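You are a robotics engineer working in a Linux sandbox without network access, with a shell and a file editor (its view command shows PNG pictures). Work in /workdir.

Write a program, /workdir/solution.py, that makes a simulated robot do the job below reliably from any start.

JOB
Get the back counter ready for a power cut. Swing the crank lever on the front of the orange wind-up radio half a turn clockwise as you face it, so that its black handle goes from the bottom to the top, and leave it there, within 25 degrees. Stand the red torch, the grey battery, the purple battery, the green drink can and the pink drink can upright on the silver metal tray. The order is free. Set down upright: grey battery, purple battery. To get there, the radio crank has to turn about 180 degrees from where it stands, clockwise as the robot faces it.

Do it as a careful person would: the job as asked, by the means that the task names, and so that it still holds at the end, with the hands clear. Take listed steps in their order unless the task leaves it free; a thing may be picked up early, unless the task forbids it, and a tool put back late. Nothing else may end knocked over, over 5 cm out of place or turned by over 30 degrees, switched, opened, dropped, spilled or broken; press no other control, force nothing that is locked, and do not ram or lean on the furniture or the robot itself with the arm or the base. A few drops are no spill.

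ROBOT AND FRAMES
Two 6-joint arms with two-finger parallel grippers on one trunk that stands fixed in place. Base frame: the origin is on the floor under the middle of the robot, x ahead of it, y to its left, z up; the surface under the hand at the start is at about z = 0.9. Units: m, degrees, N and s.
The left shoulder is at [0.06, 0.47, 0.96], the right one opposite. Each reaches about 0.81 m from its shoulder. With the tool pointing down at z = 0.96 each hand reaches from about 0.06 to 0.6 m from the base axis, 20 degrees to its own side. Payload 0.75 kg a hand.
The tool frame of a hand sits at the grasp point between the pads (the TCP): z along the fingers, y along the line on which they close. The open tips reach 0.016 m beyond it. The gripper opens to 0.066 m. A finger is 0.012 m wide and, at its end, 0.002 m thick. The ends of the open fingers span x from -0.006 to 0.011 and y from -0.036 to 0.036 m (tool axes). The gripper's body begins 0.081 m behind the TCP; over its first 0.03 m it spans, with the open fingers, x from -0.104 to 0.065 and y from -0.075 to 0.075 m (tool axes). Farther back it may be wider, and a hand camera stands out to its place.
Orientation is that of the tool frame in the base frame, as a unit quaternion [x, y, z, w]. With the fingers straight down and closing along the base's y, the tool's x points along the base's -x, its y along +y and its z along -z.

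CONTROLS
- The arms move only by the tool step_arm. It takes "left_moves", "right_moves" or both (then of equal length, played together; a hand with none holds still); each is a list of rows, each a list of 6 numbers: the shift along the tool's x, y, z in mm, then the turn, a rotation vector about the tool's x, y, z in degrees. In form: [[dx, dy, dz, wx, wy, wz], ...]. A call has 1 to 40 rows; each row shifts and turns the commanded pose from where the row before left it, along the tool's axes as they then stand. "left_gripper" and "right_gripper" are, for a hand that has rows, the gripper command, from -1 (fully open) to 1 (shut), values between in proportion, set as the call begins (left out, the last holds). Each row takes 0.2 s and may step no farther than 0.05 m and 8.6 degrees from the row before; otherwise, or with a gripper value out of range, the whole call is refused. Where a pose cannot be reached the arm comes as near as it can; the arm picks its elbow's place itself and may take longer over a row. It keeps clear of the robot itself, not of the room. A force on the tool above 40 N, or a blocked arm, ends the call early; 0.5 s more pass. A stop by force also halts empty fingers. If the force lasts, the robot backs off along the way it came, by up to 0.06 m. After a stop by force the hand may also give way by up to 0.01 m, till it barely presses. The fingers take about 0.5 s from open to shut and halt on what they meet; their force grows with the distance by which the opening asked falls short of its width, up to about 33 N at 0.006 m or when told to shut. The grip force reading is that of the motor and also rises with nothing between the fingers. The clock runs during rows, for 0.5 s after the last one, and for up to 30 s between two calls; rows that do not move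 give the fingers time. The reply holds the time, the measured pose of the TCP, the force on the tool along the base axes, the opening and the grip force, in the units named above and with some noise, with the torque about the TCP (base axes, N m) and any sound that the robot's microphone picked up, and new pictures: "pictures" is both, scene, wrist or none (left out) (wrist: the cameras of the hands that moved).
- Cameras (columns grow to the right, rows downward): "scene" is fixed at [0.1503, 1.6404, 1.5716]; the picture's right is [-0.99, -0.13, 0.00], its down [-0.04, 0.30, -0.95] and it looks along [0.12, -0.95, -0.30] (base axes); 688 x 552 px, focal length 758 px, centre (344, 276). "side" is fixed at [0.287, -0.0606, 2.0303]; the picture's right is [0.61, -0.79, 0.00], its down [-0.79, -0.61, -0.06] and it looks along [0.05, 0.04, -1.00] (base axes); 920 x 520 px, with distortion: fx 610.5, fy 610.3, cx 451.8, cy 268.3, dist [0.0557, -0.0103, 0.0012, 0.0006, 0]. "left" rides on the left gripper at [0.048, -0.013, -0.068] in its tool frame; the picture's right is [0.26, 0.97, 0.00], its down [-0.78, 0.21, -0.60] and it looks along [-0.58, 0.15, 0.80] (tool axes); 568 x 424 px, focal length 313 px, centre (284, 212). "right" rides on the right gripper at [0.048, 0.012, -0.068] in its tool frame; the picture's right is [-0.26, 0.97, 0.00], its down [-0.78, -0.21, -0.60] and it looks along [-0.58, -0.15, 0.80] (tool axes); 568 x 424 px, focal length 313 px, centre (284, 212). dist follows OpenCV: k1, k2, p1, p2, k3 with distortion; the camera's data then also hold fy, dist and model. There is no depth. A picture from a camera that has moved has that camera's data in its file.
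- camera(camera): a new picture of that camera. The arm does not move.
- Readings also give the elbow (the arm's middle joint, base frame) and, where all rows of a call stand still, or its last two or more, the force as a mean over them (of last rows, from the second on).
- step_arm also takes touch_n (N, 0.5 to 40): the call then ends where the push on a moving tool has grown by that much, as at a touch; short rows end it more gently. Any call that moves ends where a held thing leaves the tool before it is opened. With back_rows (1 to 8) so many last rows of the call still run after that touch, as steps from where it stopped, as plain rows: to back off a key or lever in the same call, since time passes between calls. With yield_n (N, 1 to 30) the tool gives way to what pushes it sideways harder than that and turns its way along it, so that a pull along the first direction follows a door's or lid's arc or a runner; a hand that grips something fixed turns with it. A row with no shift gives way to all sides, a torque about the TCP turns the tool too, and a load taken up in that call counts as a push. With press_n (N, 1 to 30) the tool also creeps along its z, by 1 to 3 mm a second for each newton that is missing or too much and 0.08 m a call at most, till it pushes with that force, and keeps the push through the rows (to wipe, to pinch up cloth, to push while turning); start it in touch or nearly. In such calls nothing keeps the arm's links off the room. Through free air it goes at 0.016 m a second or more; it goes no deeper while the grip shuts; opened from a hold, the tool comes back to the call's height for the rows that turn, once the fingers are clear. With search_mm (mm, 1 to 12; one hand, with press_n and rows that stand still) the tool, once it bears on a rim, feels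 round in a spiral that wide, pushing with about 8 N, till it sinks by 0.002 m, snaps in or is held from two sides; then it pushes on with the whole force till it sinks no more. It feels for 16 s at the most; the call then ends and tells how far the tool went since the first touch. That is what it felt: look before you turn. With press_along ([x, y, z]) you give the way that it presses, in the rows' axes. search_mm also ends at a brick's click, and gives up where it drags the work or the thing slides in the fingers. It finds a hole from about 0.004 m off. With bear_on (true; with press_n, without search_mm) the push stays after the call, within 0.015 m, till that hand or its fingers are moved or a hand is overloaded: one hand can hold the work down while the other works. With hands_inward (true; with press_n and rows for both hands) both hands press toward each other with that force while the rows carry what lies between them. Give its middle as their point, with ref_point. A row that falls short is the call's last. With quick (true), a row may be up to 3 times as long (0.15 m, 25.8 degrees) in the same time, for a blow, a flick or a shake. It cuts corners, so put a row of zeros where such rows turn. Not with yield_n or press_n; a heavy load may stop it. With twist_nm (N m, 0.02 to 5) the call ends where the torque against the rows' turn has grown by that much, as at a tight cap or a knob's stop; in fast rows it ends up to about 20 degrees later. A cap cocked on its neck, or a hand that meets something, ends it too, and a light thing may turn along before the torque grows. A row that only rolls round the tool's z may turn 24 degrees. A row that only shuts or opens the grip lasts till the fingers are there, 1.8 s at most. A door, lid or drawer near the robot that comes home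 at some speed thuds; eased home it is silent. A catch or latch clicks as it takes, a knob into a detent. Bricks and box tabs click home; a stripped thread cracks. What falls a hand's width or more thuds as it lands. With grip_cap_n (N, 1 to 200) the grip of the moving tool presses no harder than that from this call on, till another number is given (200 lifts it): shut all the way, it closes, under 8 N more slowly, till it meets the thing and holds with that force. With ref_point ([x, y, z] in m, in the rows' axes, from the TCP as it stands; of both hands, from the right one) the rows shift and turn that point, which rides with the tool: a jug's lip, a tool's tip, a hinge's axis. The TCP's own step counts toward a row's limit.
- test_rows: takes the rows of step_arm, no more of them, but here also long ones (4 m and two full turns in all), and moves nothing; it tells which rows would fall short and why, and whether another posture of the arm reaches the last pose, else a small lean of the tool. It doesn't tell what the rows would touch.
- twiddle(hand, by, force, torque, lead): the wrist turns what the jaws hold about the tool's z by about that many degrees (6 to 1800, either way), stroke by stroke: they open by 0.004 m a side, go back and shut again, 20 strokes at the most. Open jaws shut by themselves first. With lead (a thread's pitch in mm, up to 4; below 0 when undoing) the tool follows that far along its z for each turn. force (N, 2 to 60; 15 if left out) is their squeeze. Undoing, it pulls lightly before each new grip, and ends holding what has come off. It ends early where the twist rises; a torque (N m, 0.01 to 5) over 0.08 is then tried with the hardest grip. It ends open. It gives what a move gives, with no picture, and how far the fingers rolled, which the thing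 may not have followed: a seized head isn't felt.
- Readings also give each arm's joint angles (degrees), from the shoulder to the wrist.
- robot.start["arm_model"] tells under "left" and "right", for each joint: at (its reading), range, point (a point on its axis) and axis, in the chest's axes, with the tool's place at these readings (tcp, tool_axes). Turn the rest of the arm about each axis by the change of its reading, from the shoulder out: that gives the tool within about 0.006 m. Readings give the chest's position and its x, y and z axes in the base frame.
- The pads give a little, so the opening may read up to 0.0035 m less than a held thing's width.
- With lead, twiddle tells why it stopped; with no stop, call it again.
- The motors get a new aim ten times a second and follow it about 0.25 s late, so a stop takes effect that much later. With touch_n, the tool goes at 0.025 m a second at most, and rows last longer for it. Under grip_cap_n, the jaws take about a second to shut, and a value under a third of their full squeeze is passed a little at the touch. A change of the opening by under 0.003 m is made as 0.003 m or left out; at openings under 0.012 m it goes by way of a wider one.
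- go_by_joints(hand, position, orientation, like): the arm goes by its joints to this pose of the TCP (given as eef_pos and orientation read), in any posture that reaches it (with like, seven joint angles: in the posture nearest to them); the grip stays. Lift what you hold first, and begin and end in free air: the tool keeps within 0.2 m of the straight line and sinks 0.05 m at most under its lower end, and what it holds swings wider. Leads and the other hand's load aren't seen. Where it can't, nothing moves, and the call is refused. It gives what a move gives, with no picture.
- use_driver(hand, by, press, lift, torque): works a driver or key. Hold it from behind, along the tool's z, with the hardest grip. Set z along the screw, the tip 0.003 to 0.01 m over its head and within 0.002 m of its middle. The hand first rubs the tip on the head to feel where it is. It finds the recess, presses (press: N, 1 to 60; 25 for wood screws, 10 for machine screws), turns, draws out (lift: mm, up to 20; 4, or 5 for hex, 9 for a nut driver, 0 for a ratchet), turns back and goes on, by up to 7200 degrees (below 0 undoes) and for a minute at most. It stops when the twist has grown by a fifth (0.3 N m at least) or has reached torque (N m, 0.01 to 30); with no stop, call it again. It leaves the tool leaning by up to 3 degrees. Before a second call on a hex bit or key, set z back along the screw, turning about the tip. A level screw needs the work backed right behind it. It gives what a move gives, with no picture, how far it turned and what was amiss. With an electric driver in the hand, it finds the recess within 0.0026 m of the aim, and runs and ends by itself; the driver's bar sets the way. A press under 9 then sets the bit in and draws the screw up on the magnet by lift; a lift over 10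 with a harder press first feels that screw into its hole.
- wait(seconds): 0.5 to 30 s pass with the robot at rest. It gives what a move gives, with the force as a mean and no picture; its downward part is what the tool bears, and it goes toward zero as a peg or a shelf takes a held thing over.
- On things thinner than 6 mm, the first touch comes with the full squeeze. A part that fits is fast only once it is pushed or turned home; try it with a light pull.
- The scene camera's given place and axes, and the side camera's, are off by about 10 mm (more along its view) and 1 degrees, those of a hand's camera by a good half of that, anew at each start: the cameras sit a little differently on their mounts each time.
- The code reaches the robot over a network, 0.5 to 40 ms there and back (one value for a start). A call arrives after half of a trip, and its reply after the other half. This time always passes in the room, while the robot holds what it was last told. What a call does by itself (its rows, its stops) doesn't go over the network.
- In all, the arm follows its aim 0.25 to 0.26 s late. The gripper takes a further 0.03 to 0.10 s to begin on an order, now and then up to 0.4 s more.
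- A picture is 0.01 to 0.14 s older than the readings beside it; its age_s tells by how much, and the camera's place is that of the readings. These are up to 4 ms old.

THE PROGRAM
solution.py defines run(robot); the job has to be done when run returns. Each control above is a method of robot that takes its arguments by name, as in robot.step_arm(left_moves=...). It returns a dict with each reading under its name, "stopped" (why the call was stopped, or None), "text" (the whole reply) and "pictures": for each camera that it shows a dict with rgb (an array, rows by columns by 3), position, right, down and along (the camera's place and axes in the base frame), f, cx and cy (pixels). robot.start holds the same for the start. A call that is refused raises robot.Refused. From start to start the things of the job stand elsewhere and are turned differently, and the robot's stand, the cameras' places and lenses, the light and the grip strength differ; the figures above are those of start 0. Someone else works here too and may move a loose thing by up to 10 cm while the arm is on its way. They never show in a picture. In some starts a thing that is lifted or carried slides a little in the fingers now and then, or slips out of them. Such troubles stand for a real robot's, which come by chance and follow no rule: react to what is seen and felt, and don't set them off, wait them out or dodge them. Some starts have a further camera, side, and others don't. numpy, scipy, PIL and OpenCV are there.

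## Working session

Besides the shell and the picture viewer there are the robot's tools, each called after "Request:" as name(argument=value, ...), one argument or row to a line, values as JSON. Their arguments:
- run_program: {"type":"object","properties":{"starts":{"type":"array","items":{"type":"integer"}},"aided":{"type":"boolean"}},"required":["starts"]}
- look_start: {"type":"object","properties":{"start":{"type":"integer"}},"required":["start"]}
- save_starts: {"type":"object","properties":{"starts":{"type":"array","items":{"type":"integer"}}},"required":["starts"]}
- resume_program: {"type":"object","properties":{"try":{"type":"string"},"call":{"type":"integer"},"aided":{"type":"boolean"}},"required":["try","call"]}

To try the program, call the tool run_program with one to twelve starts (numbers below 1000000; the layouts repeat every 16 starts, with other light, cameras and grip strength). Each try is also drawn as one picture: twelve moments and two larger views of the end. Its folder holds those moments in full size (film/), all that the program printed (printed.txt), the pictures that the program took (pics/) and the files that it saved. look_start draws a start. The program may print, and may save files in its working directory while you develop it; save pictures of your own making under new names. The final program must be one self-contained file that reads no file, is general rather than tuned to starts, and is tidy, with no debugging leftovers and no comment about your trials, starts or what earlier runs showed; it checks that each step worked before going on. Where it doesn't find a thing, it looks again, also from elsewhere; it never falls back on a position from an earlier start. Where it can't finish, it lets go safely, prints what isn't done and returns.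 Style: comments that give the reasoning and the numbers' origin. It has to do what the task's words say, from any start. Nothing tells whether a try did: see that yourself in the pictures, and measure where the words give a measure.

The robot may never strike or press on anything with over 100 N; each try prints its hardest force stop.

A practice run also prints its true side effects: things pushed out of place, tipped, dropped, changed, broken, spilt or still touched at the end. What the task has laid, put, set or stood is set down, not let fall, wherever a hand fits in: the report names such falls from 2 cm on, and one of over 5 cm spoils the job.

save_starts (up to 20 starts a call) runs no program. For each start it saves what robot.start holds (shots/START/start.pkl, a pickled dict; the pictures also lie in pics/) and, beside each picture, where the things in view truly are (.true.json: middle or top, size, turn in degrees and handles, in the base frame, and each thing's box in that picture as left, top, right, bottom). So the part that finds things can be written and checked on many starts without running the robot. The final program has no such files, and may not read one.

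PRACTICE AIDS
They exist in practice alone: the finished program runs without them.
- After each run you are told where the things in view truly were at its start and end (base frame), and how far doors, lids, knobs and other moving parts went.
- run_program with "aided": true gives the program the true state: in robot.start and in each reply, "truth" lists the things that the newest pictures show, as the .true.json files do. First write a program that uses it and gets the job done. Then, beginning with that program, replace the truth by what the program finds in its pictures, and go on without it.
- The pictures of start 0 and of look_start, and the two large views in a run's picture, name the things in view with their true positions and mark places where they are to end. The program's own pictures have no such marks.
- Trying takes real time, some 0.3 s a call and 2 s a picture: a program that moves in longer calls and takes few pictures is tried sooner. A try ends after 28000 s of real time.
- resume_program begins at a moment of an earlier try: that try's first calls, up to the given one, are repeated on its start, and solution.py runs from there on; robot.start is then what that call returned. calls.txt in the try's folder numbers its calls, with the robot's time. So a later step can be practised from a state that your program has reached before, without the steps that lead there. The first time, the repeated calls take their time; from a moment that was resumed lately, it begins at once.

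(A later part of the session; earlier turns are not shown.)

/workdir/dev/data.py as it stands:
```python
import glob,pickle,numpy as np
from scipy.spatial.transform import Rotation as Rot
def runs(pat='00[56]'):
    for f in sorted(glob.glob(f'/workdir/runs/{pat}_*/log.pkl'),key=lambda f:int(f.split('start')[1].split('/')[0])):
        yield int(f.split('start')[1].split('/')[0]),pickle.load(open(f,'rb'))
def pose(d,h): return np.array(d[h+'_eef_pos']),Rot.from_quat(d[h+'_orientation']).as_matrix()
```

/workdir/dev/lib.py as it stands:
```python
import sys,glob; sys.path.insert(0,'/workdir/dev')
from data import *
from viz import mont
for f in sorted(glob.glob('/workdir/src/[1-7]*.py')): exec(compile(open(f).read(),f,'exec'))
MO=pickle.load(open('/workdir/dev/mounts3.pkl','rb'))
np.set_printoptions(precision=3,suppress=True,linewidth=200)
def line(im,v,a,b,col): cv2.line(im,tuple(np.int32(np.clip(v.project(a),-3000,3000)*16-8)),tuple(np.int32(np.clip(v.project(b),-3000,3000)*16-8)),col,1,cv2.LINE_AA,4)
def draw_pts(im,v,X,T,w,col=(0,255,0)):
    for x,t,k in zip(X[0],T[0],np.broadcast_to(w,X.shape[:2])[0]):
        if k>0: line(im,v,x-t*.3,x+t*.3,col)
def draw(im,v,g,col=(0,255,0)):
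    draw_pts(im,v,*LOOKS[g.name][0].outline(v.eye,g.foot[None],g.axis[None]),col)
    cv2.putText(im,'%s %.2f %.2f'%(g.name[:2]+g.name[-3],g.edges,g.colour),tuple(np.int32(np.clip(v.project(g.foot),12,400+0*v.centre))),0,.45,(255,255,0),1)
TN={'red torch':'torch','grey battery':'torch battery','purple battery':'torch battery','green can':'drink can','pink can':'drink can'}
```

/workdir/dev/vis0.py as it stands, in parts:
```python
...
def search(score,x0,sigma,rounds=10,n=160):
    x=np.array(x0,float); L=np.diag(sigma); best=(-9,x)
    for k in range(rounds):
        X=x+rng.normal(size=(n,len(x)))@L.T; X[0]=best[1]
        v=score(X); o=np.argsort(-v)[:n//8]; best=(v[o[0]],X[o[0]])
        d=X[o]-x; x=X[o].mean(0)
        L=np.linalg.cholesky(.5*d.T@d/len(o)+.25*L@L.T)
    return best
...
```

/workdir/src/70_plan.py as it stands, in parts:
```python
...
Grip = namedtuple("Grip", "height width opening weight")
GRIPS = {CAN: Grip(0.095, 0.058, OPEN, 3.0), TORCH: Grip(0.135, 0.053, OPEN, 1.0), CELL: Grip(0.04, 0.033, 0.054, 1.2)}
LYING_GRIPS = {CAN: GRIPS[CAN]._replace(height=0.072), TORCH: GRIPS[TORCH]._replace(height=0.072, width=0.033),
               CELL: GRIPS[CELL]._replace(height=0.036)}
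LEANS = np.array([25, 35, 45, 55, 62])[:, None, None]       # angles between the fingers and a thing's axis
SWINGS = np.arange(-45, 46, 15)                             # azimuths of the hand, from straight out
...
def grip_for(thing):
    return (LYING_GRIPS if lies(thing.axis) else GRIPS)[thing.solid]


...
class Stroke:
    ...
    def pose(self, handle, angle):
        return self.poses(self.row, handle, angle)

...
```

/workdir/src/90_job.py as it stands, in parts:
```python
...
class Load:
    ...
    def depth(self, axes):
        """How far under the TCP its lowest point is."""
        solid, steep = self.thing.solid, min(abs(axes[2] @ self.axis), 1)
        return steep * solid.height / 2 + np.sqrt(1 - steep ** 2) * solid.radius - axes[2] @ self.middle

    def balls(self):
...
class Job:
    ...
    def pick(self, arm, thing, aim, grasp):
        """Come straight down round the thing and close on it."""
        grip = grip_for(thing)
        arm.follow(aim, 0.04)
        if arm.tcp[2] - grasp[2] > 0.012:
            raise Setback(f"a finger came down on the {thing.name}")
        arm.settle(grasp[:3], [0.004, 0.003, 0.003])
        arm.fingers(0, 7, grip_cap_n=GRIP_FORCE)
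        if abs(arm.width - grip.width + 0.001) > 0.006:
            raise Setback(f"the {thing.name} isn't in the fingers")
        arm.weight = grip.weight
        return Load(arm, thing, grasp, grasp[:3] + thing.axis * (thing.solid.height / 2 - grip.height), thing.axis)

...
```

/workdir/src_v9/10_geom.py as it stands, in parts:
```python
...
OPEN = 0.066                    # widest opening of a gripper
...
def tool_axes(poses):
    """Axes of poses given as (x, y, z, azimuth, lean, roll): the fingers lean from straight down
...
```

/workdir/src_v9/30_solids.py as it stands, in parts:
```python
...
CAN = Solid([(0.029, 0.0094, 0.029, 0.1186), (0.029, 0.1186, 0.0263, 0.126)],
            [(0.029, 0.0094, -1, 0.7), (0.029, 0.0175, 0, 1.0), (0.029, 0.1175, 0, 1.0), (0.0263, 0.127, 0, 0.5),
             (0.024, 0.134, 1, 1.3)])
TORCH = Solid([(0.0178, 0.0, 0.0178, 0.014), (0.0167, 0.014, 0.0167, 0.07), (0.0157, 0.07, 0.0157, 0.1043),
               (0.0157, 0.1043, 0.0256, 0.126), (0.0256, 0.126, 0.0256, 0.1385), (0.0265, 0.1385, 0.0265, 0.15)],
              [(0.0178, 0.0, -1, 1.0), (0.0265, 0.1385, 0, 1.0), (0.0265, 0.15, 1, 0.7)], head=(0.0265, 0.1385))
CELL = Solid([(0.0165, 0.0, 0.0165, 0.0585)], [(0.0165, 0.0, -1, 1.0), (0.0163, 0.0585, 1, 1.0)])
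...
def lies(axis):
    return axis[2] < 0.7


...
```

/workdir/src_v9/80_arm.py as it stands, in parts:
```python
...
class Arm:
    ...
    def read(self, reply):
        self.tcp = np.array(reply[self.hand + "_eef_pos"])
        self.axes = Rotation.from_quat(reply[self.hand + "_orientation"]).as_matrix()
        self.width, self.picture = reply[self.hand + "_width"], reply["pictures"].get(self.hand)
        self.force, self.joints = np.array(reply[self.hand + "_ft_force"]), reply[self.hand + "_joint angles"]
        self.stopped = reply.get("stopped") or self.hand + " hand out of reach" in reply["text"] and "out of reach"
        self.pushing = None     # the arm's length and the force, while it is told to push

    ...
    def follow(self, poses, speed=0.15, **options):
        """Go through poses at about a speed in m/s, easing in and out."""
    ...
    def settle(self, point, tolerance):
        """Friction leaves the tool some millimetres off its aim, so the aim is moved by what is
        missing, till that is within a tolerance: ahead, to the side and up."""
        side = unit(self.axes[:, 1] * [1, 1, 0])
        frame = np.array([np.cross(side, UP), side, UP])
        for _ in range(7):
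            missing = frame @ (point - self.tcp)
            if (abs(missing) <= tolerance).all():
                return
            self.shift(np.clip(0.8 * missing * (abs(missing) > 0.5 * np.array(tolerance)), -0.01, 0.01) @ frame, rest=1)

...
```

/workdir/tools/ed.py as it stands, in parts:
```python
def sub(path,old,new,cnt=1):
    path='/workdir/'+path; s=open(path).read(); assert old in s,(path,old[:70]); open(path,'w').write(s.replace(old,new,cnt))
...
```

Request:
run_program(
  starts=[151,154,145,148,152,146],
  aided=true,
)

```text
start 151: the program ran to its end; ended at 553 s after 227 calls; force stops 0; side effects: none; picture: runs/035_start151/film.png
truly, at the start (base frame, m): radio crank middle [0.707, 0.14, 0.961], turned to 0.0 degrees (shut 0.0, open 360.0); torch battery middle [0.442, -0.279, 0.93], turned 131.0 degrees; baking tray middle [0.554, 0.101, 0.909], turned 91.0 degrees; torch middle [0.354, -0.107, 0.975], turned -111.0 degrees; torch battery middle [0.554, -0.133, 0.93], turned -88.0 degrees; drink can middle [0.572, 0.522, 0.967], turned -87.0 degrees; drink can middle [0.551, 0.427, 0.967], turned -86.0 degrees; wind-up radio power switch middle [0.72, 0.25, 1.035], turned to 0.0 degrees (shut 0.0, open 90.0)
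truly, at the end (base frame, m): radio crank middle [0.707, 0.14, 0.961], turned to 0.0 degrees (shut 0.0, open 360.0); torch battery middle [0.488, -0.014, 0.934], turned 165.0 degrees; baking tray middle [0.555, 0.1, 0.909], turned 91.0 degrees; torch middle [0.503, 0.078, 0.979], turned -61.0 degrees; torch battery middle [0.581, 0.016, 0.934], turned -25.0 degrees; drink can middle [0.585, 0.112, 0.971], turned -127.0 degrees; drink can middle [0.519, 0.213, 0.971], turned -128.0 degrees
truly, parts that move: radio crank turns from 0 (shut) to 360 (open) degrees: 0 at the start, 0 to 0 on the way, 0 at the end; wind-up radio power switch turns from 0 (shut) to 90 (open) degrees: 0 at the start, 0 to 0 on the way, 0 at the end; pod key cabinet door turns from 0 (shut) to 105 (open) degrees: 0 at the start, 0 to 0 on the way, 0 at the end; petty cash box lid turns from 0 (shut) to 105 (open) degrees: -0 at the start, -0 to -0 on the way, -0 at the end
The pink can has slid 33 mm in the fingers.
Setback (pink can): dropped by the test
Setback (purple battery): dropped by the test
The red torch has slid 21 mm in the fingers.
Done: the crank is at the top and the things are on the tray.
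calls 228 time 553.2 cpu 84

start 154: the program ran to its end; ended at 613 s after 260 calls; force stops 0; side effects: none; picture: runs/035_start154/film.png
truly, at the start (base frame, m): radio crank middle [0.657, 0.09, 0.961], turned to 0.0 degrees (shut 0.0, open 360.0); torch battery middle [0.333, -0.348, 0.93], turned 74.0 degrees; baking tray middle [0.506, -0.01, 0.909], turned -107.0 degrees; torch middle [0.409, -0.344, 0.975], turned 66.0 degrees; torch battery middle [0.479, -0.378, 0.93], turned -158.0 degrees; drink can middle [0.314, 0.366, 0.967], turned -167.0 degrees; drink can middle [0.452, 0.281, 0.967], turned -90.0 degrees; pod key middle [0.566, 0.454, 0.904], turned -90.0 degrees; petty cash box lid middle [0.673, 0.87, 0.976], turned to -0.0 degrees (shut 0.0, open 105.0); petty cash box middle [0.675, 0.87, 0.926], turned -90.0 degrees; pod key middle [0.566, 0.397, 0.904], turned -84.0 degrees
truly, at the end (base frame, m): radio crank middle [0.657, 0.09, 0.961], turned to 0.0 degrees (shut 0.0, open 360.0); torch battery middle [0.432, -0.111, 0.934], turned 167.0 degrees; baking tray middle [0.506, -0.01, 0.909], turned -107.0 degrees; torch middle [0.469, 0.111, 0.979], turned 0.0 degrees; torch battery middle [0.511, -0.071, 0.934], turned -59.0 degrees; drink can middle [0.466, 0.007, 0.971], turned -180.0 degrees; drink can middle [0.558, 0.075, 0.971], turned -103.0 degrees
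truly, parts that move: radio crank turns from 0 (shut) to 360 (open) degrees: 0 at the start, 0 to 0 on the way, 0 at the end; petty cash box lid turns from 0 (shut) to 105 (open) degrees: -0 at the start, -0 to -0 on the way, -0 at the end; wind-up radio power switch turns from 0 (shut) to 90 (open) degrees: 0 at the start, 0 to 0 on the way, 0 at the end
Setback (red torch): dropped by the test
Setback (grey battery): dropped by the test
Done: the crank is at the top and the things are on the tray.
calls 261 time 613.0 cpu 102

start 145: the program ran to its end; ended at 627 s after 261 calls; force stops 0; side effects: can cherry tipped; can cherry was dropped, not set down; picture: runs/035_start145/film.png
truly, at the start (base frame, m): radio crank middle [0.707, -0.16, 0.961], turned to 0.0 degrees (shut 0.0, open 360.0); torch battery middle [0.499, -0.315, 0.93], turned 85.0 degrees; baking tray middle [0.462, -0.105, 0.909], turned 3.0 degrees; torch middle [0.362, -0.361, 0.975], turned 51.0 degrees; torch battery middle [0.56, -0.293, 0.93], turned -6.0 degrees; drink can middle [0.393, 0.206, 0.967], turned -157.0 degrees; drink can middle [0.559, 0.103, 0.967], turned -95.0 degrees; pod key middle [0.615, 0.237, 0.904], turned -72.0 degrees; pod key middle [0.616, 0.293, 0.904], turned -78.0 degrees
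truly, at the end (base frame, m): radio crank middle [0.707, -0.16, 0.961], turned to 0.0 degrees (shut 0.0, open 360.0); torch battery middle [0.382, -0.179, 0.934], turned 135.0 degrees; baking tray middle [0.462, -0.105, 0.909], turned 3.0 degrees; torch middle [0.463, -0.103, 0.979], turned 73.0 degrees; torch battery middle [0.567, -0.162, 0.934], turned -24.0 degrees; drink can middle [0.369, -0.083, 0.971], turned 165.0 degrees; drink can middle [0.854, 0.216, 0.929], turned 21.0 degrees
truly, parts that move: radio crank turns from 0 (shut) to 360 (open) degrees: 0 at the start, 0 to 0 on the way, 0 at the end; wind-up radio power switch turns from 0 (shut) to 90 (open) degrees: 0 at the start, 0 to 0 on the way, 0 at the end; pod key cabinet door turns from 0 (shut) to 105 (open) degrees: 0 at the start, 0 to 0 on the way, 0 at the end; petty cash box lid turns from 0 (shut) to 105 (open) degrees: -0 at the start, -0 to -0 on the way, -0 at the end; pitch eight post box door turns from 0 (shut) to 88 (open) degrees: 0 at the start, 0 to 0 on the way, 0 at the end
The grey battery has slid 5 mm in the fingers.
Setback (purple battery): dropped by the test
Setback (pink can): dropped by the test
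Setback (pink can): the pink can is nowhere in sight
Setback (pink can): the pink can is nowhere in sight
Not done: pink can
calls 262 time 626.5 cpu 125

start 148: the program ran to its end; ended at 883 s after 351 calls; force stops 5, the hardest at 43 N; side effects: torch red tipped; torch red was dropped, not set down; torch was let fall 8 cm into its place; picture: runs/035_start148/film.png
truly, at the start (base frame, m): radio crank middle [0.657, 0.14, 0.961], turned to 0.0 degrees (shut 0.0, open 360.0); torch battery middle [0.341, -0.252, 0.93], turned -22.0 degrees; baking tray middle [0.479, 0.142, 0.909], turned 102.0 degrees; torch middle [0.402, -0.143, 0.975], turned 105.0 degrees; torch battery middle [0.511, -0.242, 0.93], turned -160.0 degrees; drink can middle [0.344, 0.523, 0.967], turned -59.0 degrees; drink can middle [0.433, 0.468, 0.967], turned -3.0 degrees; wind-up radio power switch middle [0.67, 0.25, 1.035], turned to 0.0 degrees (shut 0.0, open 90.0); pod key middle [0.599, 0.43, 0.904], turned -72.0 degrees; pod key middle [0.6, 0.486, 0.904], turned -78.0 degrees
truly, at the end (base frame, m): radio crank middle [0.657, 0.14, 0.961], turned to 0.0 degrees (shut 0.0, open 360.0); torch battery middle [0.411, 0.129, 0.934], turned 32.0 degrees; baking tray middle [0.483, 0.137, 0.909], turned 102.0 degrees; torch middle [0.526, 0.045, 0.927], turned 137.0 degrees; torch battery middle [0.431, 0.039, 0.934], turned -98.0 degrees; drink can middle [0.387, 0.223, 0.971], turned -91.0 degrees; drink can middle [0.484, 0.245, 0.971], turned -30.0 degrees
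truly, parts that move: radio crank turns from 0 (shut) to 360 (open) degrees: 0 at the start, 0 to 0 on the way, 0 at the end; wind-up radio power switch turns from 0 (shut) to 90 (open) degrees: 0 at the start, 0 to 0 on the way, 0 at the end
Setback (red torch): dropped by the test
Setback (red torch): stopped in row 2 (left hand): the force on the tool passed its limit at 43 N (the readings are from after the stop); the commanded pose is now the measured one
Setback (purple battery): dropped by the test
Setback (red torch): stopped in row 2 (left hand): the force on the tool passed its limit at 43 N (the readings are from after the stop); the commanded pose is now the measured one
Setback (red torch): stopped in row 2 (left hand): the force on the tool passed its limit at 42 N (the readings are from after the stop); the commanded pose is now the measured one
Setback (red torch): stopped in row 2 (left hand): the force on the tool passed its limit at 43 N (the readings are from after the stop); the commanded pose is now the measured one
Setback (red torch): stopped in row 2 (left hand): the force on the tool passed its limit at 43 N (the readings are from after the stop); the commanded pose is now the measured one
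Not done: red torch
calls 352 time 883.1 cpu 155

start 152: the program ran to its end; ended at 632 s after 259 calls; force stops 0; side effects: none; picture: runs/035_start152/film.png
truly, at the start (base frame, m): radio crank middle [0.707, 0.14, 0.961], turned to 0.0 degrees (shut 0.0, open 360.0); torch battery middle [0.504, -0.3, 0.93], turned 107.0 degrees; baking tray middle [0.484, -0.008, 0.909], turned -5.0 degrees; torch middle [0.334, -0.369, 0.975], turned 44.0 degrees; torch battery middle [0.467, -0.229, 0.93], turned -177.0 degrees; drink can middle [0.331, 0.406, 0.967], turned 176.0 degrees; drink can middle [0.42, 0.23, 0.967], turned 32.0 degrees; pod key middle [0.615, 0.324, 0.904], turned -72.0 degrees
truly, at the end (base frame, m): radio crank middle [0.707, 0.14, 0.961], turned to 0.0 degrees (shut 0.0, open 360.0); torch battery middle [0.505, -0.07, 0.934], turned 101.0 degrees; baking tray middle [0.484, -0.008, 0.909], turned -5.0 degrees; torch middle [0.596, -0.041, 0.979], turned 37.0 degrees; torch battery middle [0.378, -0.063, 0.934], turned -94.0 degrees; drink can middle [0.382, 0.036, 0.971], turned 137.0 degrees; drink can middle [0.505, 0.029, 0.971], turned 7.0 degrees
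truly, parts that move: radio crank turns from 0 (shut) to 360 (open) degrees: 0 at the start, 0 to 0 on the way, 0 at the end; wind-up radio power switch turns from 0 (shut) to 90 (open) degrees: 0 at the start, 0 to 0 on the way, 0 at the end
Setback (grey battery): dropped by the test
Setback (grey battery): the grey battery doesn't show where it was
Setback (red torch): dropped by the test
Done: the crank is at the top and the things are on the tray.
calls 260 time 632.4 cpu 104

start 146: the program ran to its end; ended at 598 s after 246 calls; force stops 0; side effects: none; picture: runs/035_start146/film.png
truly, at the start (base frame, m): radio crank middle [0.708, -0.16, 0.961], turned to 0.0 degrees (shut 0.0, open 360.0); torch battery middle [0.519, -0.614, 0.93], turned -22.0 degrees; baking tray middle [0.408, -0.135, 0.909], turned -87.0 degrees; torch middle [0.41, -0.465, 0.975], turned -179.0 degrees; torch battery middle [0.596, -0.366, 0.93], turned -98.0 degrees; drink can middle [0.389, 0.263, 0.967], turned 38.0 degrees; drink can middle [0.363, 0.148, 0.967], turned 133.0 degrees; pod key middle [0.586, 0.3, 0.904], turned -90.0 degrees; pod key middle [0.586, 0.243, 0.904], turned -84.0 degrees; petty cash box lid middle [0.723, 0.62, 0.976], turned to -0.0 degrees (shut 0.0, open 105.0); pod key middle [0.585, 0.187, 0.904], turned -78.0 degrees; petty cash box middle [0.725, 0.62, 0.926], turned -90.0 degrees; pod key middle [0.585, 0.13, 0.904], turned -72.0 degrees
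truly, at the end (base frame, m): radio crank middle [0.708, -0.16, 0.961], turned to 0.0 degrees (shut 0.0, open 360.0); torch battery middle [0.338, -0.199, 0.934], turned 72.0 degrees; baking tray middle [0.408, -0.135, 0.909], turned -87.0 degrees; torch middle [0.44, -0.171, 0.979], turned -108.0 degrees; torch battery middle [0.442, -0.253, 0.934], turned 35.0 degrees; drink can middle [0.366, -0.042, 0.971], turned 41.0 degrees; drink can middle [0.459, -0.048, 0.971], turned 70.0 degrees
truly, parts that move: radio crank turns from 0 (shut) to 360 (open) degrees: 0 at the start, 0 to 0 on the way, 0 at the end; petty cash box lid turns from 0 (shut) to 105 (open) degrees: -0 at the start, -0 to -0 on the way, -0 at the end; wind-up radio power switch turns from 0 (shut) to 90 (open) degrees: 0 at the start, 0 to 0 on the way, 0 at the end
Setback (red torch): dropped by the test
Setback (purple battery): dropped by the test
Done: the crank is at the top and the things are on the tray.
calls 247 time 598.3 cpu 96
```

```bash
cd /workdir && grep -n "TIPPED\|SETBACK\|PLAN\|STOPPED" runs/035_start148/trace.txt | cut -c1-260; awk '/TIPPED red/{f=1} f{print; n++} n>75{exit}' runs/035_start148/trace.txt | cut -c1-200
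```

```text
34:[13] PLAN ['red tor 0.24', 'grey br 0.27', 'purpler 0.25', 'green l 0.38', 'pink cl 0.19'] [ 0.406 -0.139  1.035 73.748 62.     0.   ] [ 0.524  0.065  1.035 49.039 62.     0.   ]
41:[15] PLAN ['red tor 0.24', 'grey br 0.27', 'purpler 0.25', 'green l 0.38', 'pink cl 0.19'] [ 0.403 -0.139  1.035 74.017 62.     0.   ] [ 0.524  0.065  1.035 49.039 62.     0.   ]
65:[32] TIPPED red torch [ 0.47  -0.018  0.9  ] [0.223 0.298 0.928]
66:[32] SETBACK dropped by the test
82:[44] PLAN ['red tol 1.79', 'pink cl 0.38', 'green l 0.25', 'grey br 0.27', 'purpler 0.25'] [   0.524    0.046    0.926  -79.992   37.584 -125.098] [  0.524   0.065   0.972 -11.088  62.      0.   ]
89:[47] PLAN ['red tol 1.98', 'pink cl 0.38', 'green l 0.25', 'grey br 0.27', 'purpler 0.25'] [   0.523    0.046    0.926  -83.99    39.401 -128.039] [  0.524   0.065   0.972 -11.088  62.      0.   ]
103:[60] STOPPED in row 2 (left hand): the force on the tool passed its limit at 43 N (the readings are from after the 
105:[61] SETBACK stopped in row 2 (left hand): the force on the tool passed its limit at 43 N (the readings are from after the stop); the commanded pose is now the measured one
122:[75] PLAN ['pink cl 0.37', 'red tol 2.49', 'green l 0.32', 'grey br 0.27', 'purpler 0.25'] [ 0.43   0.469  0.995 -0.205 25.     0.   ] [  0.483   0.248   0.995 -27.714  25.      0.   ]
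129:[77] PLAN ['pink cl 0.29', 'red tol 2.49', 'green l 0.33', 'grey br 0.27', 'purpler 0.25'] [ 0.436  0.468  0.995 -0.286 25.     0.   ] [  0.483   0.248   0.995 -27.714  25.      0.   ]
168:[104] PLAN ['green l 0.31', 'red tol 2.51', 'grey br 0.27', 'purpler 0.25'] [ 0.343  0.52   0.995  9.968 35.     0.   ] [  0.386   0.226   0.995 -21.794  35.      0.   ]
174:[106] PLAN ['green l 0.31', 'red tol 2.51', 'grey br 0.27', 'purpler 0.25'] [ 0.347  0.522  0.995 10.192 35.     0.   ] [  0.386   0.226   0.995 -21.794  35.      0.   ]
216:[134] PLAN ['grey br 0.42', 'red tor 2.72', 'purpler 0.25'] [ 0.341 -0.247  0.94   8.383 45.     0.   ] [ 0.414  0.104  0.94  43.334 45.     0.   ]
225:[137] PLAN ['grey br 0.54', 'red tol 2.21', 'purpler 0.23'] [ 0.339 -0.248  0.94   8.427 45.     0.   ] [ 0.407  0.134  0.94  60.134 45.     0.   ]
267:[165] PLAN ['purpler 0.76', 'red tol 2.47'] [ 0.524 -0.234  0.94  -3.049 45.     0.   ] [ 0.428  0.043  0.94  24.357 45.     0.   ]
273:[167] PLAN ['purpler 0.76', 'red tol 2.47'] [ 0.516 -0.239  0.94  -3.123 45.     0.   ] [ 0.428  0.043  0.94  24.357 45.     0.   ]
298:[185] TIPPED purple battery [ 0.493 -0.172  0.9  ] [-0.198  0.492  0.848]
299:[185] SETBACK dropped by the test
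318:[198] PLAN ['purpler 0.66', 'red tol 2.40'] [ 0.493 -0.18   0.94   3.78  45.     0.   ] [ 0.428  0.043  0.94  24.357 45.     0.   ]
324:[200] PLAN ['purpler 0.66', 'red tol 2.40'] [ 0.494 -0.179  0.94   3.818 45.     0.   ] [ 0.428  0.043  0.94  24.357 45.     0.   ]
367:[229] PLAN ['red tol 2.68'] [   0.525    0.045    0.926  -79.626   37.354 -124.698] [ 0.55   0.103  0.972 -6.865 62.     0.   ]
375:[232] PLAN ['red tol 3.09'] [   0.525    0.044    0.926  -83.767   38.899 -127.26 ] [ 0.55   0.103  0.972 -6.865 62.     0.   ]
391:[246] STOPPED in row 2 (left hand): the force on the tool passed its limit at 43 N (the readings are from after the 
393:[247] SETBACK stopped in row 2 (left hand): the force on the tool passed its limit at 43 N (the readings are from after the stop); the commanded pose is now the measured one
411:[260] PLAN ['red tol 3.62'] [   0.526    0.046    0.926  -84.158   39.151 -127.653] [  0.557   0.072   0.972 -23.686  62.      0.   ]
418:[262] PLAN ['red tol 3.44'] [   0.526    0.044    0.926  -82.698   38.56  -126.72 ] [  0.557   0.072   0.972 -23.686  62.      0.   ]
434:[276] STOPPED in row 2 (left hand): the force on the tool passed its limit at 42 N (the readings are from after the 
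436:[277] SETBACK stopped in row 2 (left hand): the force on the tool passed its limit at 42 N (the readings are from after the stop); the commanded pose is now the measured one
455:[291] PLAN ['red tol 4.10'] [   0.528    0.045    0.926  -83.749   39.153 -127.658] [  0.557   0.072   0.972 -23.686  62.      0.   ]
462:[293] PLAN ['red tol 4.00'] [   0.527    0.044    0.926  -83.42    38.944 -127.331] [  0.557   0.072   0.972 -23.686  62.      0.   ]
478:[307] STOPPED in row 2 (left hand): the force on the tool passed its limit at 43 N (the readings are from after the 
480:[308] SETBACK stopped in row 2 (left hand): the force on the tool passed its limit at 43 N (the readings are from after the stop); the commanded pose is now the measured one
499:[322] PLAN ['red tol 4.41'] [   0.528    0.046    0.926  -63.483   32.338 -110.903] [   0.42     0.534    0.926  -20.      32.338 -110.903]
506:[324] PLAN ['red tol 4.38'] [   0.527    0.044    0.926  -83.408   38.962 -127.36 ] [  0.557   0.072   0.972 -23.686  62.      0.   ]
522:[338] STOPPED in row 2 (left hand): the force on the tool passed its limit at 43 N (the readings are from after the 
524:[339] SETBACK stopped in row 2 (left hand): the force on the tool passed its limit at 43 N (the readings are from after the stop); the commanded pose is now the measured one
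[32] TIPPED red torch [ 0.47  -0.018  0.9  ] [0.223 0.298 0.928]
[32] SETBACK dropped by the test
[33]    r withdraw/fingers t101 (501 22 1070.0) lag (0.3 -2.6 2.9) r0.2 F -21,-24,-13 w66.1 g0
[34]    r rise/shift t102 (501 22 1086.8) lag (-0.6 -2.6 3.0) r0.4 F -6,-8,-2 w66.1 g0 off (0.6 -1.4 -2.1)
[35]    r park/travel t109 (169 -307 1270.6) lag (-3.4 -6.6 1.4) r0.9 F -6,-4,-18 w66.1 g0 off (-1.5 -3.8 0.6)
[36]    l look_for/travel t113 (314 169 1179.5) lag (-0.5 1.4 2.0) r0.5 F -12,14,-16 w66.1 g0 off (1.1 -0.5 -0.5)
[37]    l look_for/look t114 (314 169 1179.6) lag (-0.5 1.4 2.1) r0.5 F -12,15,-17 w66.1 g0
[38]    l look_for/travel t118 (392 72 1129.3) lag (-2.1 0.3 2.4) r0.1 F -15,17,-14 w66.1 g0 off (-0.8 -1.3 -0.7)
[39]    l look_for/look t118 (392 72 1129.3) lag (-2.1 0.3 2.4) r0.1 F -15,16,-14 w66.1 g0
[40]    l park/travel t124 (217 348 1271.3) lag (-3.2 3.1 1.7) r0.6 F -3,5,-15 w66.1 g0 off (-0.9 1.4 1.3)
[41]    r look_for/travel t129 (324 -181 1180.1) lag (-2.4 -3.7 3.3) r0.6 F -15,-16,-18 w66.1 g0 off (-0.5 -1.5 0.1)
[42]    r look_for/look t130 (324 -181 1180.1) lag (-2.4 -3.7 3.3) r0.6 F -14,-15,-19 w66.1 g0
[43]    r look_for/travel t133 (390 -108 1130.2) lag (-1.8 -2.8 4.1) r0.5 F -13,-16,-13 w66.1 g0 off (-0.1 -0.9 0.2)
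[44]    r look_for/look t133 (390 -108 1130.2) lag (-1.8 -2.8 4.1) r0.5 F -13,-17,-14 w66.1 g0
[44] see red torch 1.03 seen 1.00 rng 0.31 at (525.7 48.8) err (-2.7 -1.3) tilt 86 LIES 54 4 bias [ 2.3  1.  -2.4]
[44] see grey battery 0.79 seen 0.66 rng 0.33 at (340.2 -247.4) err (0.8 5.7) tilt 0 axis [-0.   0.1] bias [ 0.4  1.3 -0. ]
[44] see purple battery 1.06 seen 0.37 rng 0.40 at (515.2 -237.3) err (1.9 5.0) tilt 0 axis [-0.7 -0.6] bias [ 0.4  1.3 -0. ]
[44] PLAN ['red tol 1.79', 'pink cl 0.38', 'green l 0.25', 'grey br 0.27', 'purpler 0.25'] [   0.524    0.046    0.926  -79.992   37.584 -125.098] [  0.524   0.065   0.972 -11.088  62.      0.   ]
[45]    r park/travel t146 (169 -307 1269.7) lag (-4.0 -6.4 0.7) r1.2 F -2,-7,-18 w66.1 g0 off (-2.0 -3.4 -0.3)
[46]    l preview/travel t152 (438 130 1118.3) lag (-0.6 2.0 1.9) r0.3 F -14,13,-12 w66.1 g0 off (1.1 0.4 -1.7)
[47]    l preview/look t153 (438 130 1118.3) lag (-0.6 2.0 1.9) r0.3 F -15,15,-12 w66.1 g0
[47] see red torch 1.15 seen 1.00 rng 0.30 at (524.8 47.9) err (-0.0 -1.8) tilt 86 LIES 52 1 bias [ 2.3  1.  -2.4]
[47] box basket 0.10 [ 0.579 -0.504  0.007]
[47] box cash box 0.00 [0.694 0.936 0.108]
[47] PLAN ['red tol 1.98', 'pink cl 0.38', 'green l 0.25', 'grey br 0.27', 'purpler 0.25'] [   0.523    0.046    0.926  -83.99    39.401 -128.039] [  0.524   0.065   0.972 -11.088  62.      0.   ]
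[48]    l move_thing/fingers t157 (438 130 1118.4) lag (-0.5 2.0 2.0) r0.3 F -15,14,-13 w66.1 g0
[50]    l hover/travel t167 (497 60 1014.9) lag (-1.7 -0.0 1.1) r0.1 F -20,12,-6 w66.1 g0 off (-0.5 -0.9 -2.7)
[51]    l hover/look t168 (497 60 1014.9) lag (-1.7 -0.0 1.1) r0.1 F -18,11,-6 w66.1 g0
[51] see red torch 1.17 seen 1.00 rng 0.16 at (526.2 51.1) err (2.7 3.4) tilt 86 LIES 54 4 bias [ 2.3  1.  -2.4]
[52]    l move_thing/hover t171 (524 49 979.8) lag (-1.4 -0.2 0.9) r0.2 F -21,13,-4 w66.1 g0 off (-0.5 -0.8 -2.6)
[53]    l hover/look t172 (524 49 979.8) lag (-1.4 -0.2 0.9) r0.2 F -20,13,-5 w66.1 g0
[53] hover check 1.15 seen 0.85 (1.3 0.5)
[54]    l move_thing/pick t175 (525 50 939.2) lag (1.3 -1.3 17.2) r1.6 F 10,-4,16 w65.8 g0 off (0.0 -0.4 9.6)
[55]    l settle/shift t176 (526 49 939.4) lag (2.5 -2.2 25.0) r2.1 F 9,-1,20 w65.8 g0 off (1.1 -1.3 17.4)
[56]    l settle/shift t177 (526 49 939.4) lag (3.7 -2.7 32.8) r2.8 F 8,-0,23 w65.5 g0 off (2.3 -1.7 25.2)
[57]    l settle/shift t178 (526 49 939.3) lag (5.0 -3.6 40.5) r3.6 F 9,-0,28 w65.3 g0 off (3.5 -2.6 32.9)
[58]    l settle/shift t179 (527 50 939.5) lag (6.5 -3.9 48.4) r4.3 F 10,0,32 w65.0 g0 off (4.8 -2.8 40.8)
[59]    l settle/shift t180 (527 49 939.3) lag (8.2 -5.0 56.1) r5.2 F 10,-1,36 w64.7 g0 off (6.5 -3.8 48.5)
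[60] STOPPED in row 2 (left hand): the force on the tool passed its limit at 43 N (the readings are from after the 
[61]    l settle/shift t182 (527 50 940.7) lag (0.0 0.2 0.0) r0.4 F -2,1,7 w65.8 g0
[61] SETBACK stopped in row 2 (left hand): the force on the tool passed its limit at 43 N (the readings are from after the stop); the commanded pose is now the measured one
[62]    l withdraw/fingers t183 (527 50 940.8) lag (0.0 0.2 0.1) r0.4 F 0,1,2 w65.8 g0
[63]    l rise/shift t188 (521 56 1068.5) lag (3.4 -2.4 -30.9) r3.2 F 26,-17,9 w66.1 g0 off (1.0 -0.9 -21.4)
[64]    l rise/shift t189 (515 63 1090.6) lag (6.5 -3.2 -30.1) r2.7 F 25,-16,7 w66.1 g0 off (3.9 -1.5 -20.8)
[66]    l park/travel t202 (220 346 1266.6) lag (0.4 0.6 -3.0) r0.6 F -4,6,-15 w66.1 g0 off (2.6 -1.1 -3.4)
[67]    r look_for/travel t206 (320 -180 1180.9) lag (-3.3 -5.1 4.0) r0.8 F -14,-16,-18 w66.1 g0 off (-1.3 -3.0 0.9)
[68]    r look_for/look t207 (320 -180 1180.9) lag (-3.3 -5.2 4.0) r0.8 F -14,-15,-18 w66.1 g0
[69]    r look_for/travel t211 (404 -85 1129.0) lag (-3.5 -3.6 3.4) r0.7 F -16,-18,-16 w66.1 g0 off (-1.8 -1.7 -1.0)
[70]    r look_for/look t212 (404 -85 1129.4) lag (-3.4 -3.5 3.8) r0.7 F -16,-18,-16 w66.1 g0
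[71]    r park/travel t216 (167 -308 1268.7) lag (-5.5 -7.1 -0.4) r1.1 F -3,-7,-18 w66.1 g0 off (-3.5 -4.1 -1.3)
[72]    l look_for/travel t220 (353 206 1175.2) lag (-0.1 -0.5 -4.4) r0.5 F -14,12,-16 w66.1 g0 off (0.9 -1.4 -4.8)
[73]    l look_for/look t221 (353 206 1175.2) lag (-0.1 -0.5 -4.4) r0.5 F -15,12,-16 w66.1 g0
[74]    l look_for/travel t224 (438 131 1124.4) lag (0.6 -0.2 -6.7) r0.9 F -15,14,-13 w66.1 g0 off (1.2 -0.7 -5.6)
[75]    l look_for/look t225 (438 131 1124.4) lag (0.6 -0.2 -6.7) r0.9 F -14,14,-13 w66.1 g0
[75] see red torch 1.14 seen 1.00 rng 0.31 at (526.5 48.3) err (1.6 -1.8) tilt 86 LIES 52 1 bias [ 2.3  1.  -2.4]
[75] see grey battery 0.81 seen 0.68 rng 0.33 at (341.5 -247.0) err (1.8 5.3) tilt 0 axis [0.2 0.1] bias [ 0.4  1.3 -0. ]
[75] see purple battery 1.05 seen 0.39 rng 0.40 at (514.3 -238.2) err (2.2 2.6) tilt 0 axis [-0.2 -1.5] bias [ 0.4  1.3 -0. ]
[75] PLAN ['pink cl 0.37', 'red tol 2.49', 'green l 0.32', 'grey br 0.27', 'purpler 0.25'] [ 0.43   0.469  0.995 -0.205 25.     0.   ] [  0.483   0.248   0.995 -27.714  25.      0.   ]
[76]    l preview/travel t239 (308 467 1121.6) lag (2.8 -1.8 -3.5) r0.7 F 9,-1,6 w66.1 g0 off (-2.6 -1.8 1.6)
[77]    l preview/look t240 (308 467 1121.6) lag (2.8 -1.8 -3.5) r0.7 F 10,-1,7 w66.1 g0
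[77] see green can 1.09 seen 0.80 rng 0.23 at (342.5 519.7) err (1.4 -2.2) tilt 0 axis [0.3 0.3] bias [ 2.4  1.  -2.3]
[77] see pink can 1.19 seen 1.00 rng 0.28 at (436.5 468.1) err (5.9 -0.1) tilt 0 axis [0.5 0.7] bias [ 2.4  1.  -2.3]
[77] box basket 0.00 [ 0.593 -0.498  0.01 ]
[77] box cash box 0.01 [0.693 0.935 0.113]
[77] PLAN ['pink cl 0.29', 'red tol 2.49', 'green l 0.33', 'grey br 0.27', 'purpler 0.25'] [ 0.436  0.468  0.995 -0.286 25.     0.   ] [  0.483   0.248   0.995 -27.714  25.      0.   ]
[78]    l move_thing/fingers t244 (308 467 1121.6) lag (2.8 -1.8 -3.5) r0.7 F 10,-1,7 w66.1 g0
[79]    l hover/travel t246 (390 468 1063.7) lag (0.4 -0.4 -2.7) r0.4 F 4,1,6 w66.1 g0 off (-1.8 -0.3 -1.3)
[80]    l hover/look t247 (390 468 1063.7) lag (0.4 -0.4 -2.7) r0.4 F 4,0,7 w66.1 g0
[80] see pink can 1.15 seen 0.84 rng 0.18 at (437.4 468.3) err (4.9 0.5) tilt 0 axis [0.9 0.7] bias [ 2.5  0.9 -2.2]
[81]    l move_thing/hover t250 (434 467 1054.8) lag (-3.9 -0.8 -6.0) r1.1 F -10,-2,-5 w66.1 g0 off (-2.8 -0.8 -3.8)
[82]    l hover/look t250 (434 467 1054.8) lag (-3.9 -0.8 -6.0) r1.1 F -10,-1,-4 w66.1 g0
[82] hover check 0.93 seen 0.62 (-2.1 -0.5)
[83]    l move_thing/pick t254 (434 468 991.3) lag (-1.5 0.3 -0.3) r0.1 F 2,-1,7 w66.1 g0 off (-3.0 0.3 -2.3)
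[84]    l pick/fingers t256 (434 468 991.1) lag (-1.5 0.5 -0.5) r0.2 F -6,-2,1 w57.1 g22
[85]    l __init__/look t257 (434 468 991.1) lag (-1.5 0.5 -0.5) r0.2 F -5,-1,1 w57.1 g21
[85] picked roll -3.6 floor (896.1) droop 0.82
```

View /workdir/runs/035_start148/film.png

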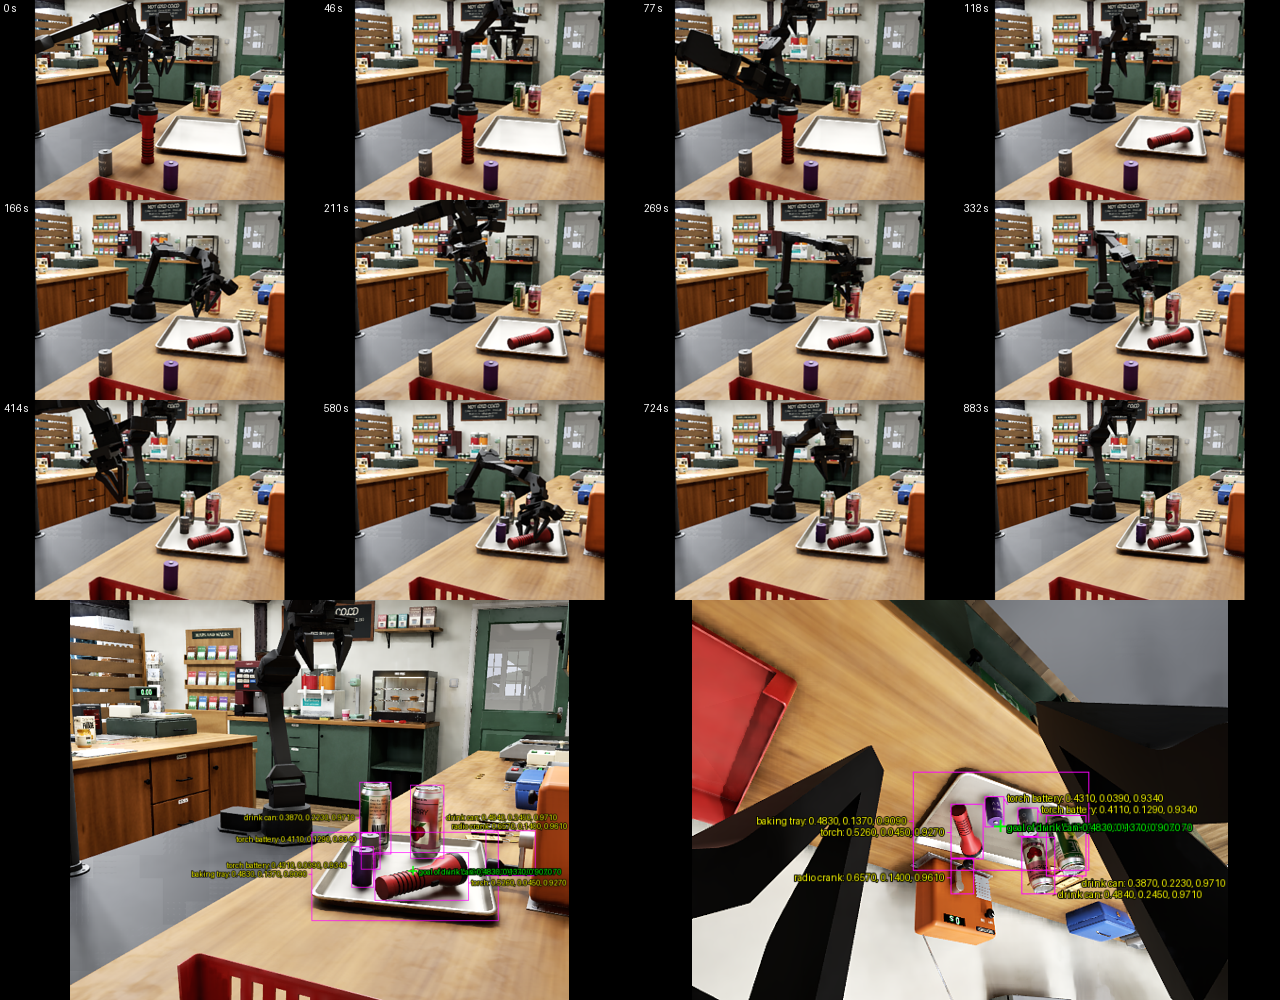

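```bash
cd /workdir && cat > dev/ly.py <<'EOF'
"lying picks in traces"
from lib import *
import re
for pat in sys.argv[1:]:
  for f in sorted(glob.glob('/workdir/runs/%s*/trace.txt'%pat)):
    T=open(f).read().splitlines(); take=None; see={}
    for k,l in enumerate(T):
        m=re.search(r"PLAN \['(.{6})(.) ([\d.]+)'.*?\] \[(.*?)\] \[(.*?)\]",l)
        if m: nm,hand,cost,take,put=m[1],m[2],m[3],np.array(m[4].split(),float),np.array(m[5].split(),float)
        m=re.search(r"see (.{6})",l)
        if m: see[m[1]]=l
        if 'move_thing/pick' in l and take is not None and len(take)==6 and 'LIES' in see.get(nm,''):
            h=np.radians(float(re.search(r'LIES (\S+)',see[nm])[1])); ax=np.array([np.cos(h),np.sin(h),0]); A=tool_axes(take)
            z=[]; w=''; res='?'
            for x in T[k:k+70]:
                if not w and ('pick' in x or 'settle' in x): z.append(re.search(r' ([\d.]+)\) lag',x)[1])
                if not w and 'pick/fingers' in x: w=re.search(r'w[\d.]+',x)[0]
                if 'SETBACK' in x: res=x[:90]; break
                if 'contact' in x: res=x
                if 'see '+nm in x: res+=' '+(re.search(r'err.*?bias',x) or re.search('at .*bias',x))[0][:-4]; break
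            print(f.split('/')[-2],l.split()[0],nm,hand,cost,take[:2],'L%.0f spin %.0f'%(np.degrees(np.arccos(-A[:,2]@ax)),np.degrees(np.arcsin(abs(A[2,1])))),'F' if abs(put[2]-take[2])<.002 else 'C','off',l.split()[-1],z,w,res)
EOF
cd dev; python ly.py 02 03; grep -h "settle/shift" ../runs/03*/trace.txt ../runs/02[6-9]*/trace.txt | python -c "
import sys,re,numpy as np
o=np.array([re.search(r'off \((.*)\)',l)[1].split() for l in sys.stdin if 'off (' in l],float); print(len(o),np.sort(np.linalg.norm(o,axis=1))[::-1][:70].round())"
```

```text
035_start146 [89] red to r 0.17 [ 0.423 -0.181] L67 spin 0 C off 0.5) ['923.7', '921.0'] w30.7 [107] contact (12.9) err (4.7 11.0) tilt 0 axis [ 0.7 -1.2] 
035_start146 [183] purple r 2.36 [ 0.515 -0.284] L46 spin 10 C off 2.8) ['924.8', '922.7'] w32.3 [204] contact (-3.8) err (-3.0 2.9) tilt 0 axis [-0.3 -0.8] 
035_start148 [54] red to l 1.98 [0.523 0.046] L62 spin 30 C off 9.6) ['939.2', '939.4', '939.4', '939.3', '939.5', '939.3', '940.7']  [61] SETBACK stopped in row 2 (left hand): the force on the tool passed its limit at 43 N 
035_start148 [240] red to l 3.09 [0.525 0.044] L62 spin 30 C off 8.9) ['939.0', '939.1', '939.2', '939.3', '939.3', '939.4', '940.6']  [247] SETBACK stopped in row 2 (left hand): the force on the tool passed its limit at 43 N
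035_start148 [270] red to l 3.44 [0.526 0.044] L63 spin 30 C off 9.2) ['939.1', '939.2', '939.5', '939.4', '939.4', '939.7', '940.6']  [277] SETBACK stopped in row 2 (left hand): the force on the tool passed its limit at 42 N
035_start148 [301] red to l 4.00 [0.527 0.044] L62 spin 30 C off 9.1) ['939.0', '939.2', '939.3', '939.5', '939.5', '939.6', '940.7']  [308] SETBACK stopped in row 2 (left hand): the force on the tool passed its limit at 43 N
035_start148 [332] red to l 4.38 [0.527 0.044] L62 spin 30 C off 9.1) ['939.0', '939.3', '939.3', '939.6', '939.6', '939.6', '940.9']  [339] SETBACK stopped in row 2 (left hand): the force on the tool passed its limit at 43 N
035_start151 [93] purple l 1.30 [ 0.524 -0.002] L53 spin 20 C off 11.0) ['933.0', '932.5', '932.2', '932.0', '931.7', '931.5', '931.3', '931.5', '928.2'] w32.3 [122] contact (-0.0) err (-0.8 -2.0) tilt 0 axis [-1.5  1.1] 
035_start152 [199] red to r 1.55 [ 0.404 -0.292] L66 spin 10 C off -0.1) ['921.9', '920.5'] w31.8 [215] contact (16.1) err (2.3 2.7) tilt 0 axis [-0.6 -1.1] 
035_start154 [50] red to l 2.15 [ 0.501 -0.   ] L137 spin 0 F off -2.0) ['927.4', '925.2'] w30.6 [70] contact (-5.4) err (-1.1 -4.8) tilt 86 LIES -78 3 
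035_start154 [232] red to l 0.37 [0.426 0.538] L48 spin 0 C off 2.3) ['927.2', '925.3'] w32.8 [247] contact (8.7) err (0.3 -1.5) tilt 0 axis [-0.1  0. ] 
111 [68. 60. 52. 49. 48. 48. 48. 46. 44. 41. 40. 40. 40. 38. 36. 33. 32. 32.
 32. 31. 28. 25. 25. 24. 24. 24. 20. 17. 17. 17. 17. 17. 10.  8.  7.  7.
  7.  6.  6.  6.  6.  5.  5.  5.  5.  5.  5.  5.  5.  4.  4.  4.  4.  4.
  4.  4.  4.  4.  4.  4.  4.  4.  4.  4.  4.  4.  4.  4.  4.  4.]
```

```bash
cd /workdir && grep -h "picked\|contact" runs/035*/trace.txt | awk '{printf "%s ", ($2=="picked")? "\n" $6 : $3}' | tr '\n' ';'; PYTHONPATH=tools python - <<'EOF'
from ed import *
P='src/90_job.py'
sub(P,'''        solid, steep = self.thing.solid, min(abs(axes[2] @ self.axis), 1)
        return steep * solid.height / 2 + np.sqrt(1 - steep ** 2) * solid.radius - axes[2] @ self.middle
''','''        solid, steep = self.thing.solid, np.clip(axes[2] @ self.axis, -1, 1)
        return max(end * steep * solid.height / 2 + np.sqrt(1 - steep ** 2) * radius
                   for end, radius in ((1, solid.sides[0, 0]), (-1, solid.radius))) - axes[2] @ self.middle
''')
sub(P,'''        """Come straight down round the thing and close on it."""
        grip = grip_for(thing)
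        arm.follow(aim, 0.04)
        if arm.tcp[2] - grasp[2] > 0.012:
''','''        """Come straight down round the thing and close on it. Beside one that lies, a fingertip may
        well meet the counter or the tray first; the width that the fingers close to then decides."""
        grip = grip_for(thing)
        arm.follow(aim, 0.04)
        if arm.tcp[2] - grasp[2] > (0.02 if lies(thing.axis) else 0.012):
''')
P='src/80_arm.py'
sub(P,'''        missing, till that is within a tolerance: ahead, to the side and up."""
''','''        missing, till that is within a tolerance: ahead, to the side and up. Friction accounts for
        0.01 at most; a tool that stays farther from its aim touches something, and isn't pushed on."""
''')
sub(P,'''            if (abs(missing) <= tolerance).all():
''','''            if (abs(missing) <= tolerance).all() or np.linalg.norm(self.pose[:3] - self.tcp) > 0.016:
''')
P='src/70_plan.py'
sub(P,'''LYING_GRIPS = {CAN: GRIPS[CAN]._replace(height=0.072), TORCH: GRIPS[TORCH]._replace(height=0.072, width=0.033),
               CELL: GRIPS[CELL]._replace(height=0.036)}
''','''LYING_GRIPS = {CAN: Grip(0.072, 0.058, OPEN, 3.0), TORCH: Grip(0.072, 0.033, 0.054, 1.0),
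               CELL: Grip(0.036, 0.033, 0.052, 1.2)}
''')
EOF
sed -i 's/^SALT=.*/SALT=0/' exp/drop.py; bash tools/exp.sh drop
```

```text
;(897.6) (3.7) ;(896.7) (3.4) ;(896.0) ;(897.5) (3.8) ;(898.8) (6.7) ;(905.9) ;(900.0) ;(899.6) (5.3) ;(889.1) (12.9) ;(900.0) (2.5) ;(899.8) ;(905.6) (-3.8) ;(899.6) (1.6) ;(904.8) ;(896.1) (4.2) ;(897.9) (2.6) ;(903.8) (7.6) ;(901.9) ;(903.6) (5.3) ;(898.1) ;(907.9) ;(911.5) (-0.0) ;(902.0) (4.8) ;(908.1) (-2.7) ;(901.2) (6.5) ;(896.9) (6.0) ;(896.6) (4.6) ;(897.5) ;(896.4) (6.2) ;(905.4) ;(889.3) (16.1) ;(901.5) (2.8) ;(901.7) ;(895.2) (-5.4) ;(900.7) (2.7) ;(895.7) (8.7) ;(898.1) ;(896.6) (7.5) ;(898.2) (6.3) ;(894.3) (8.7) built
```

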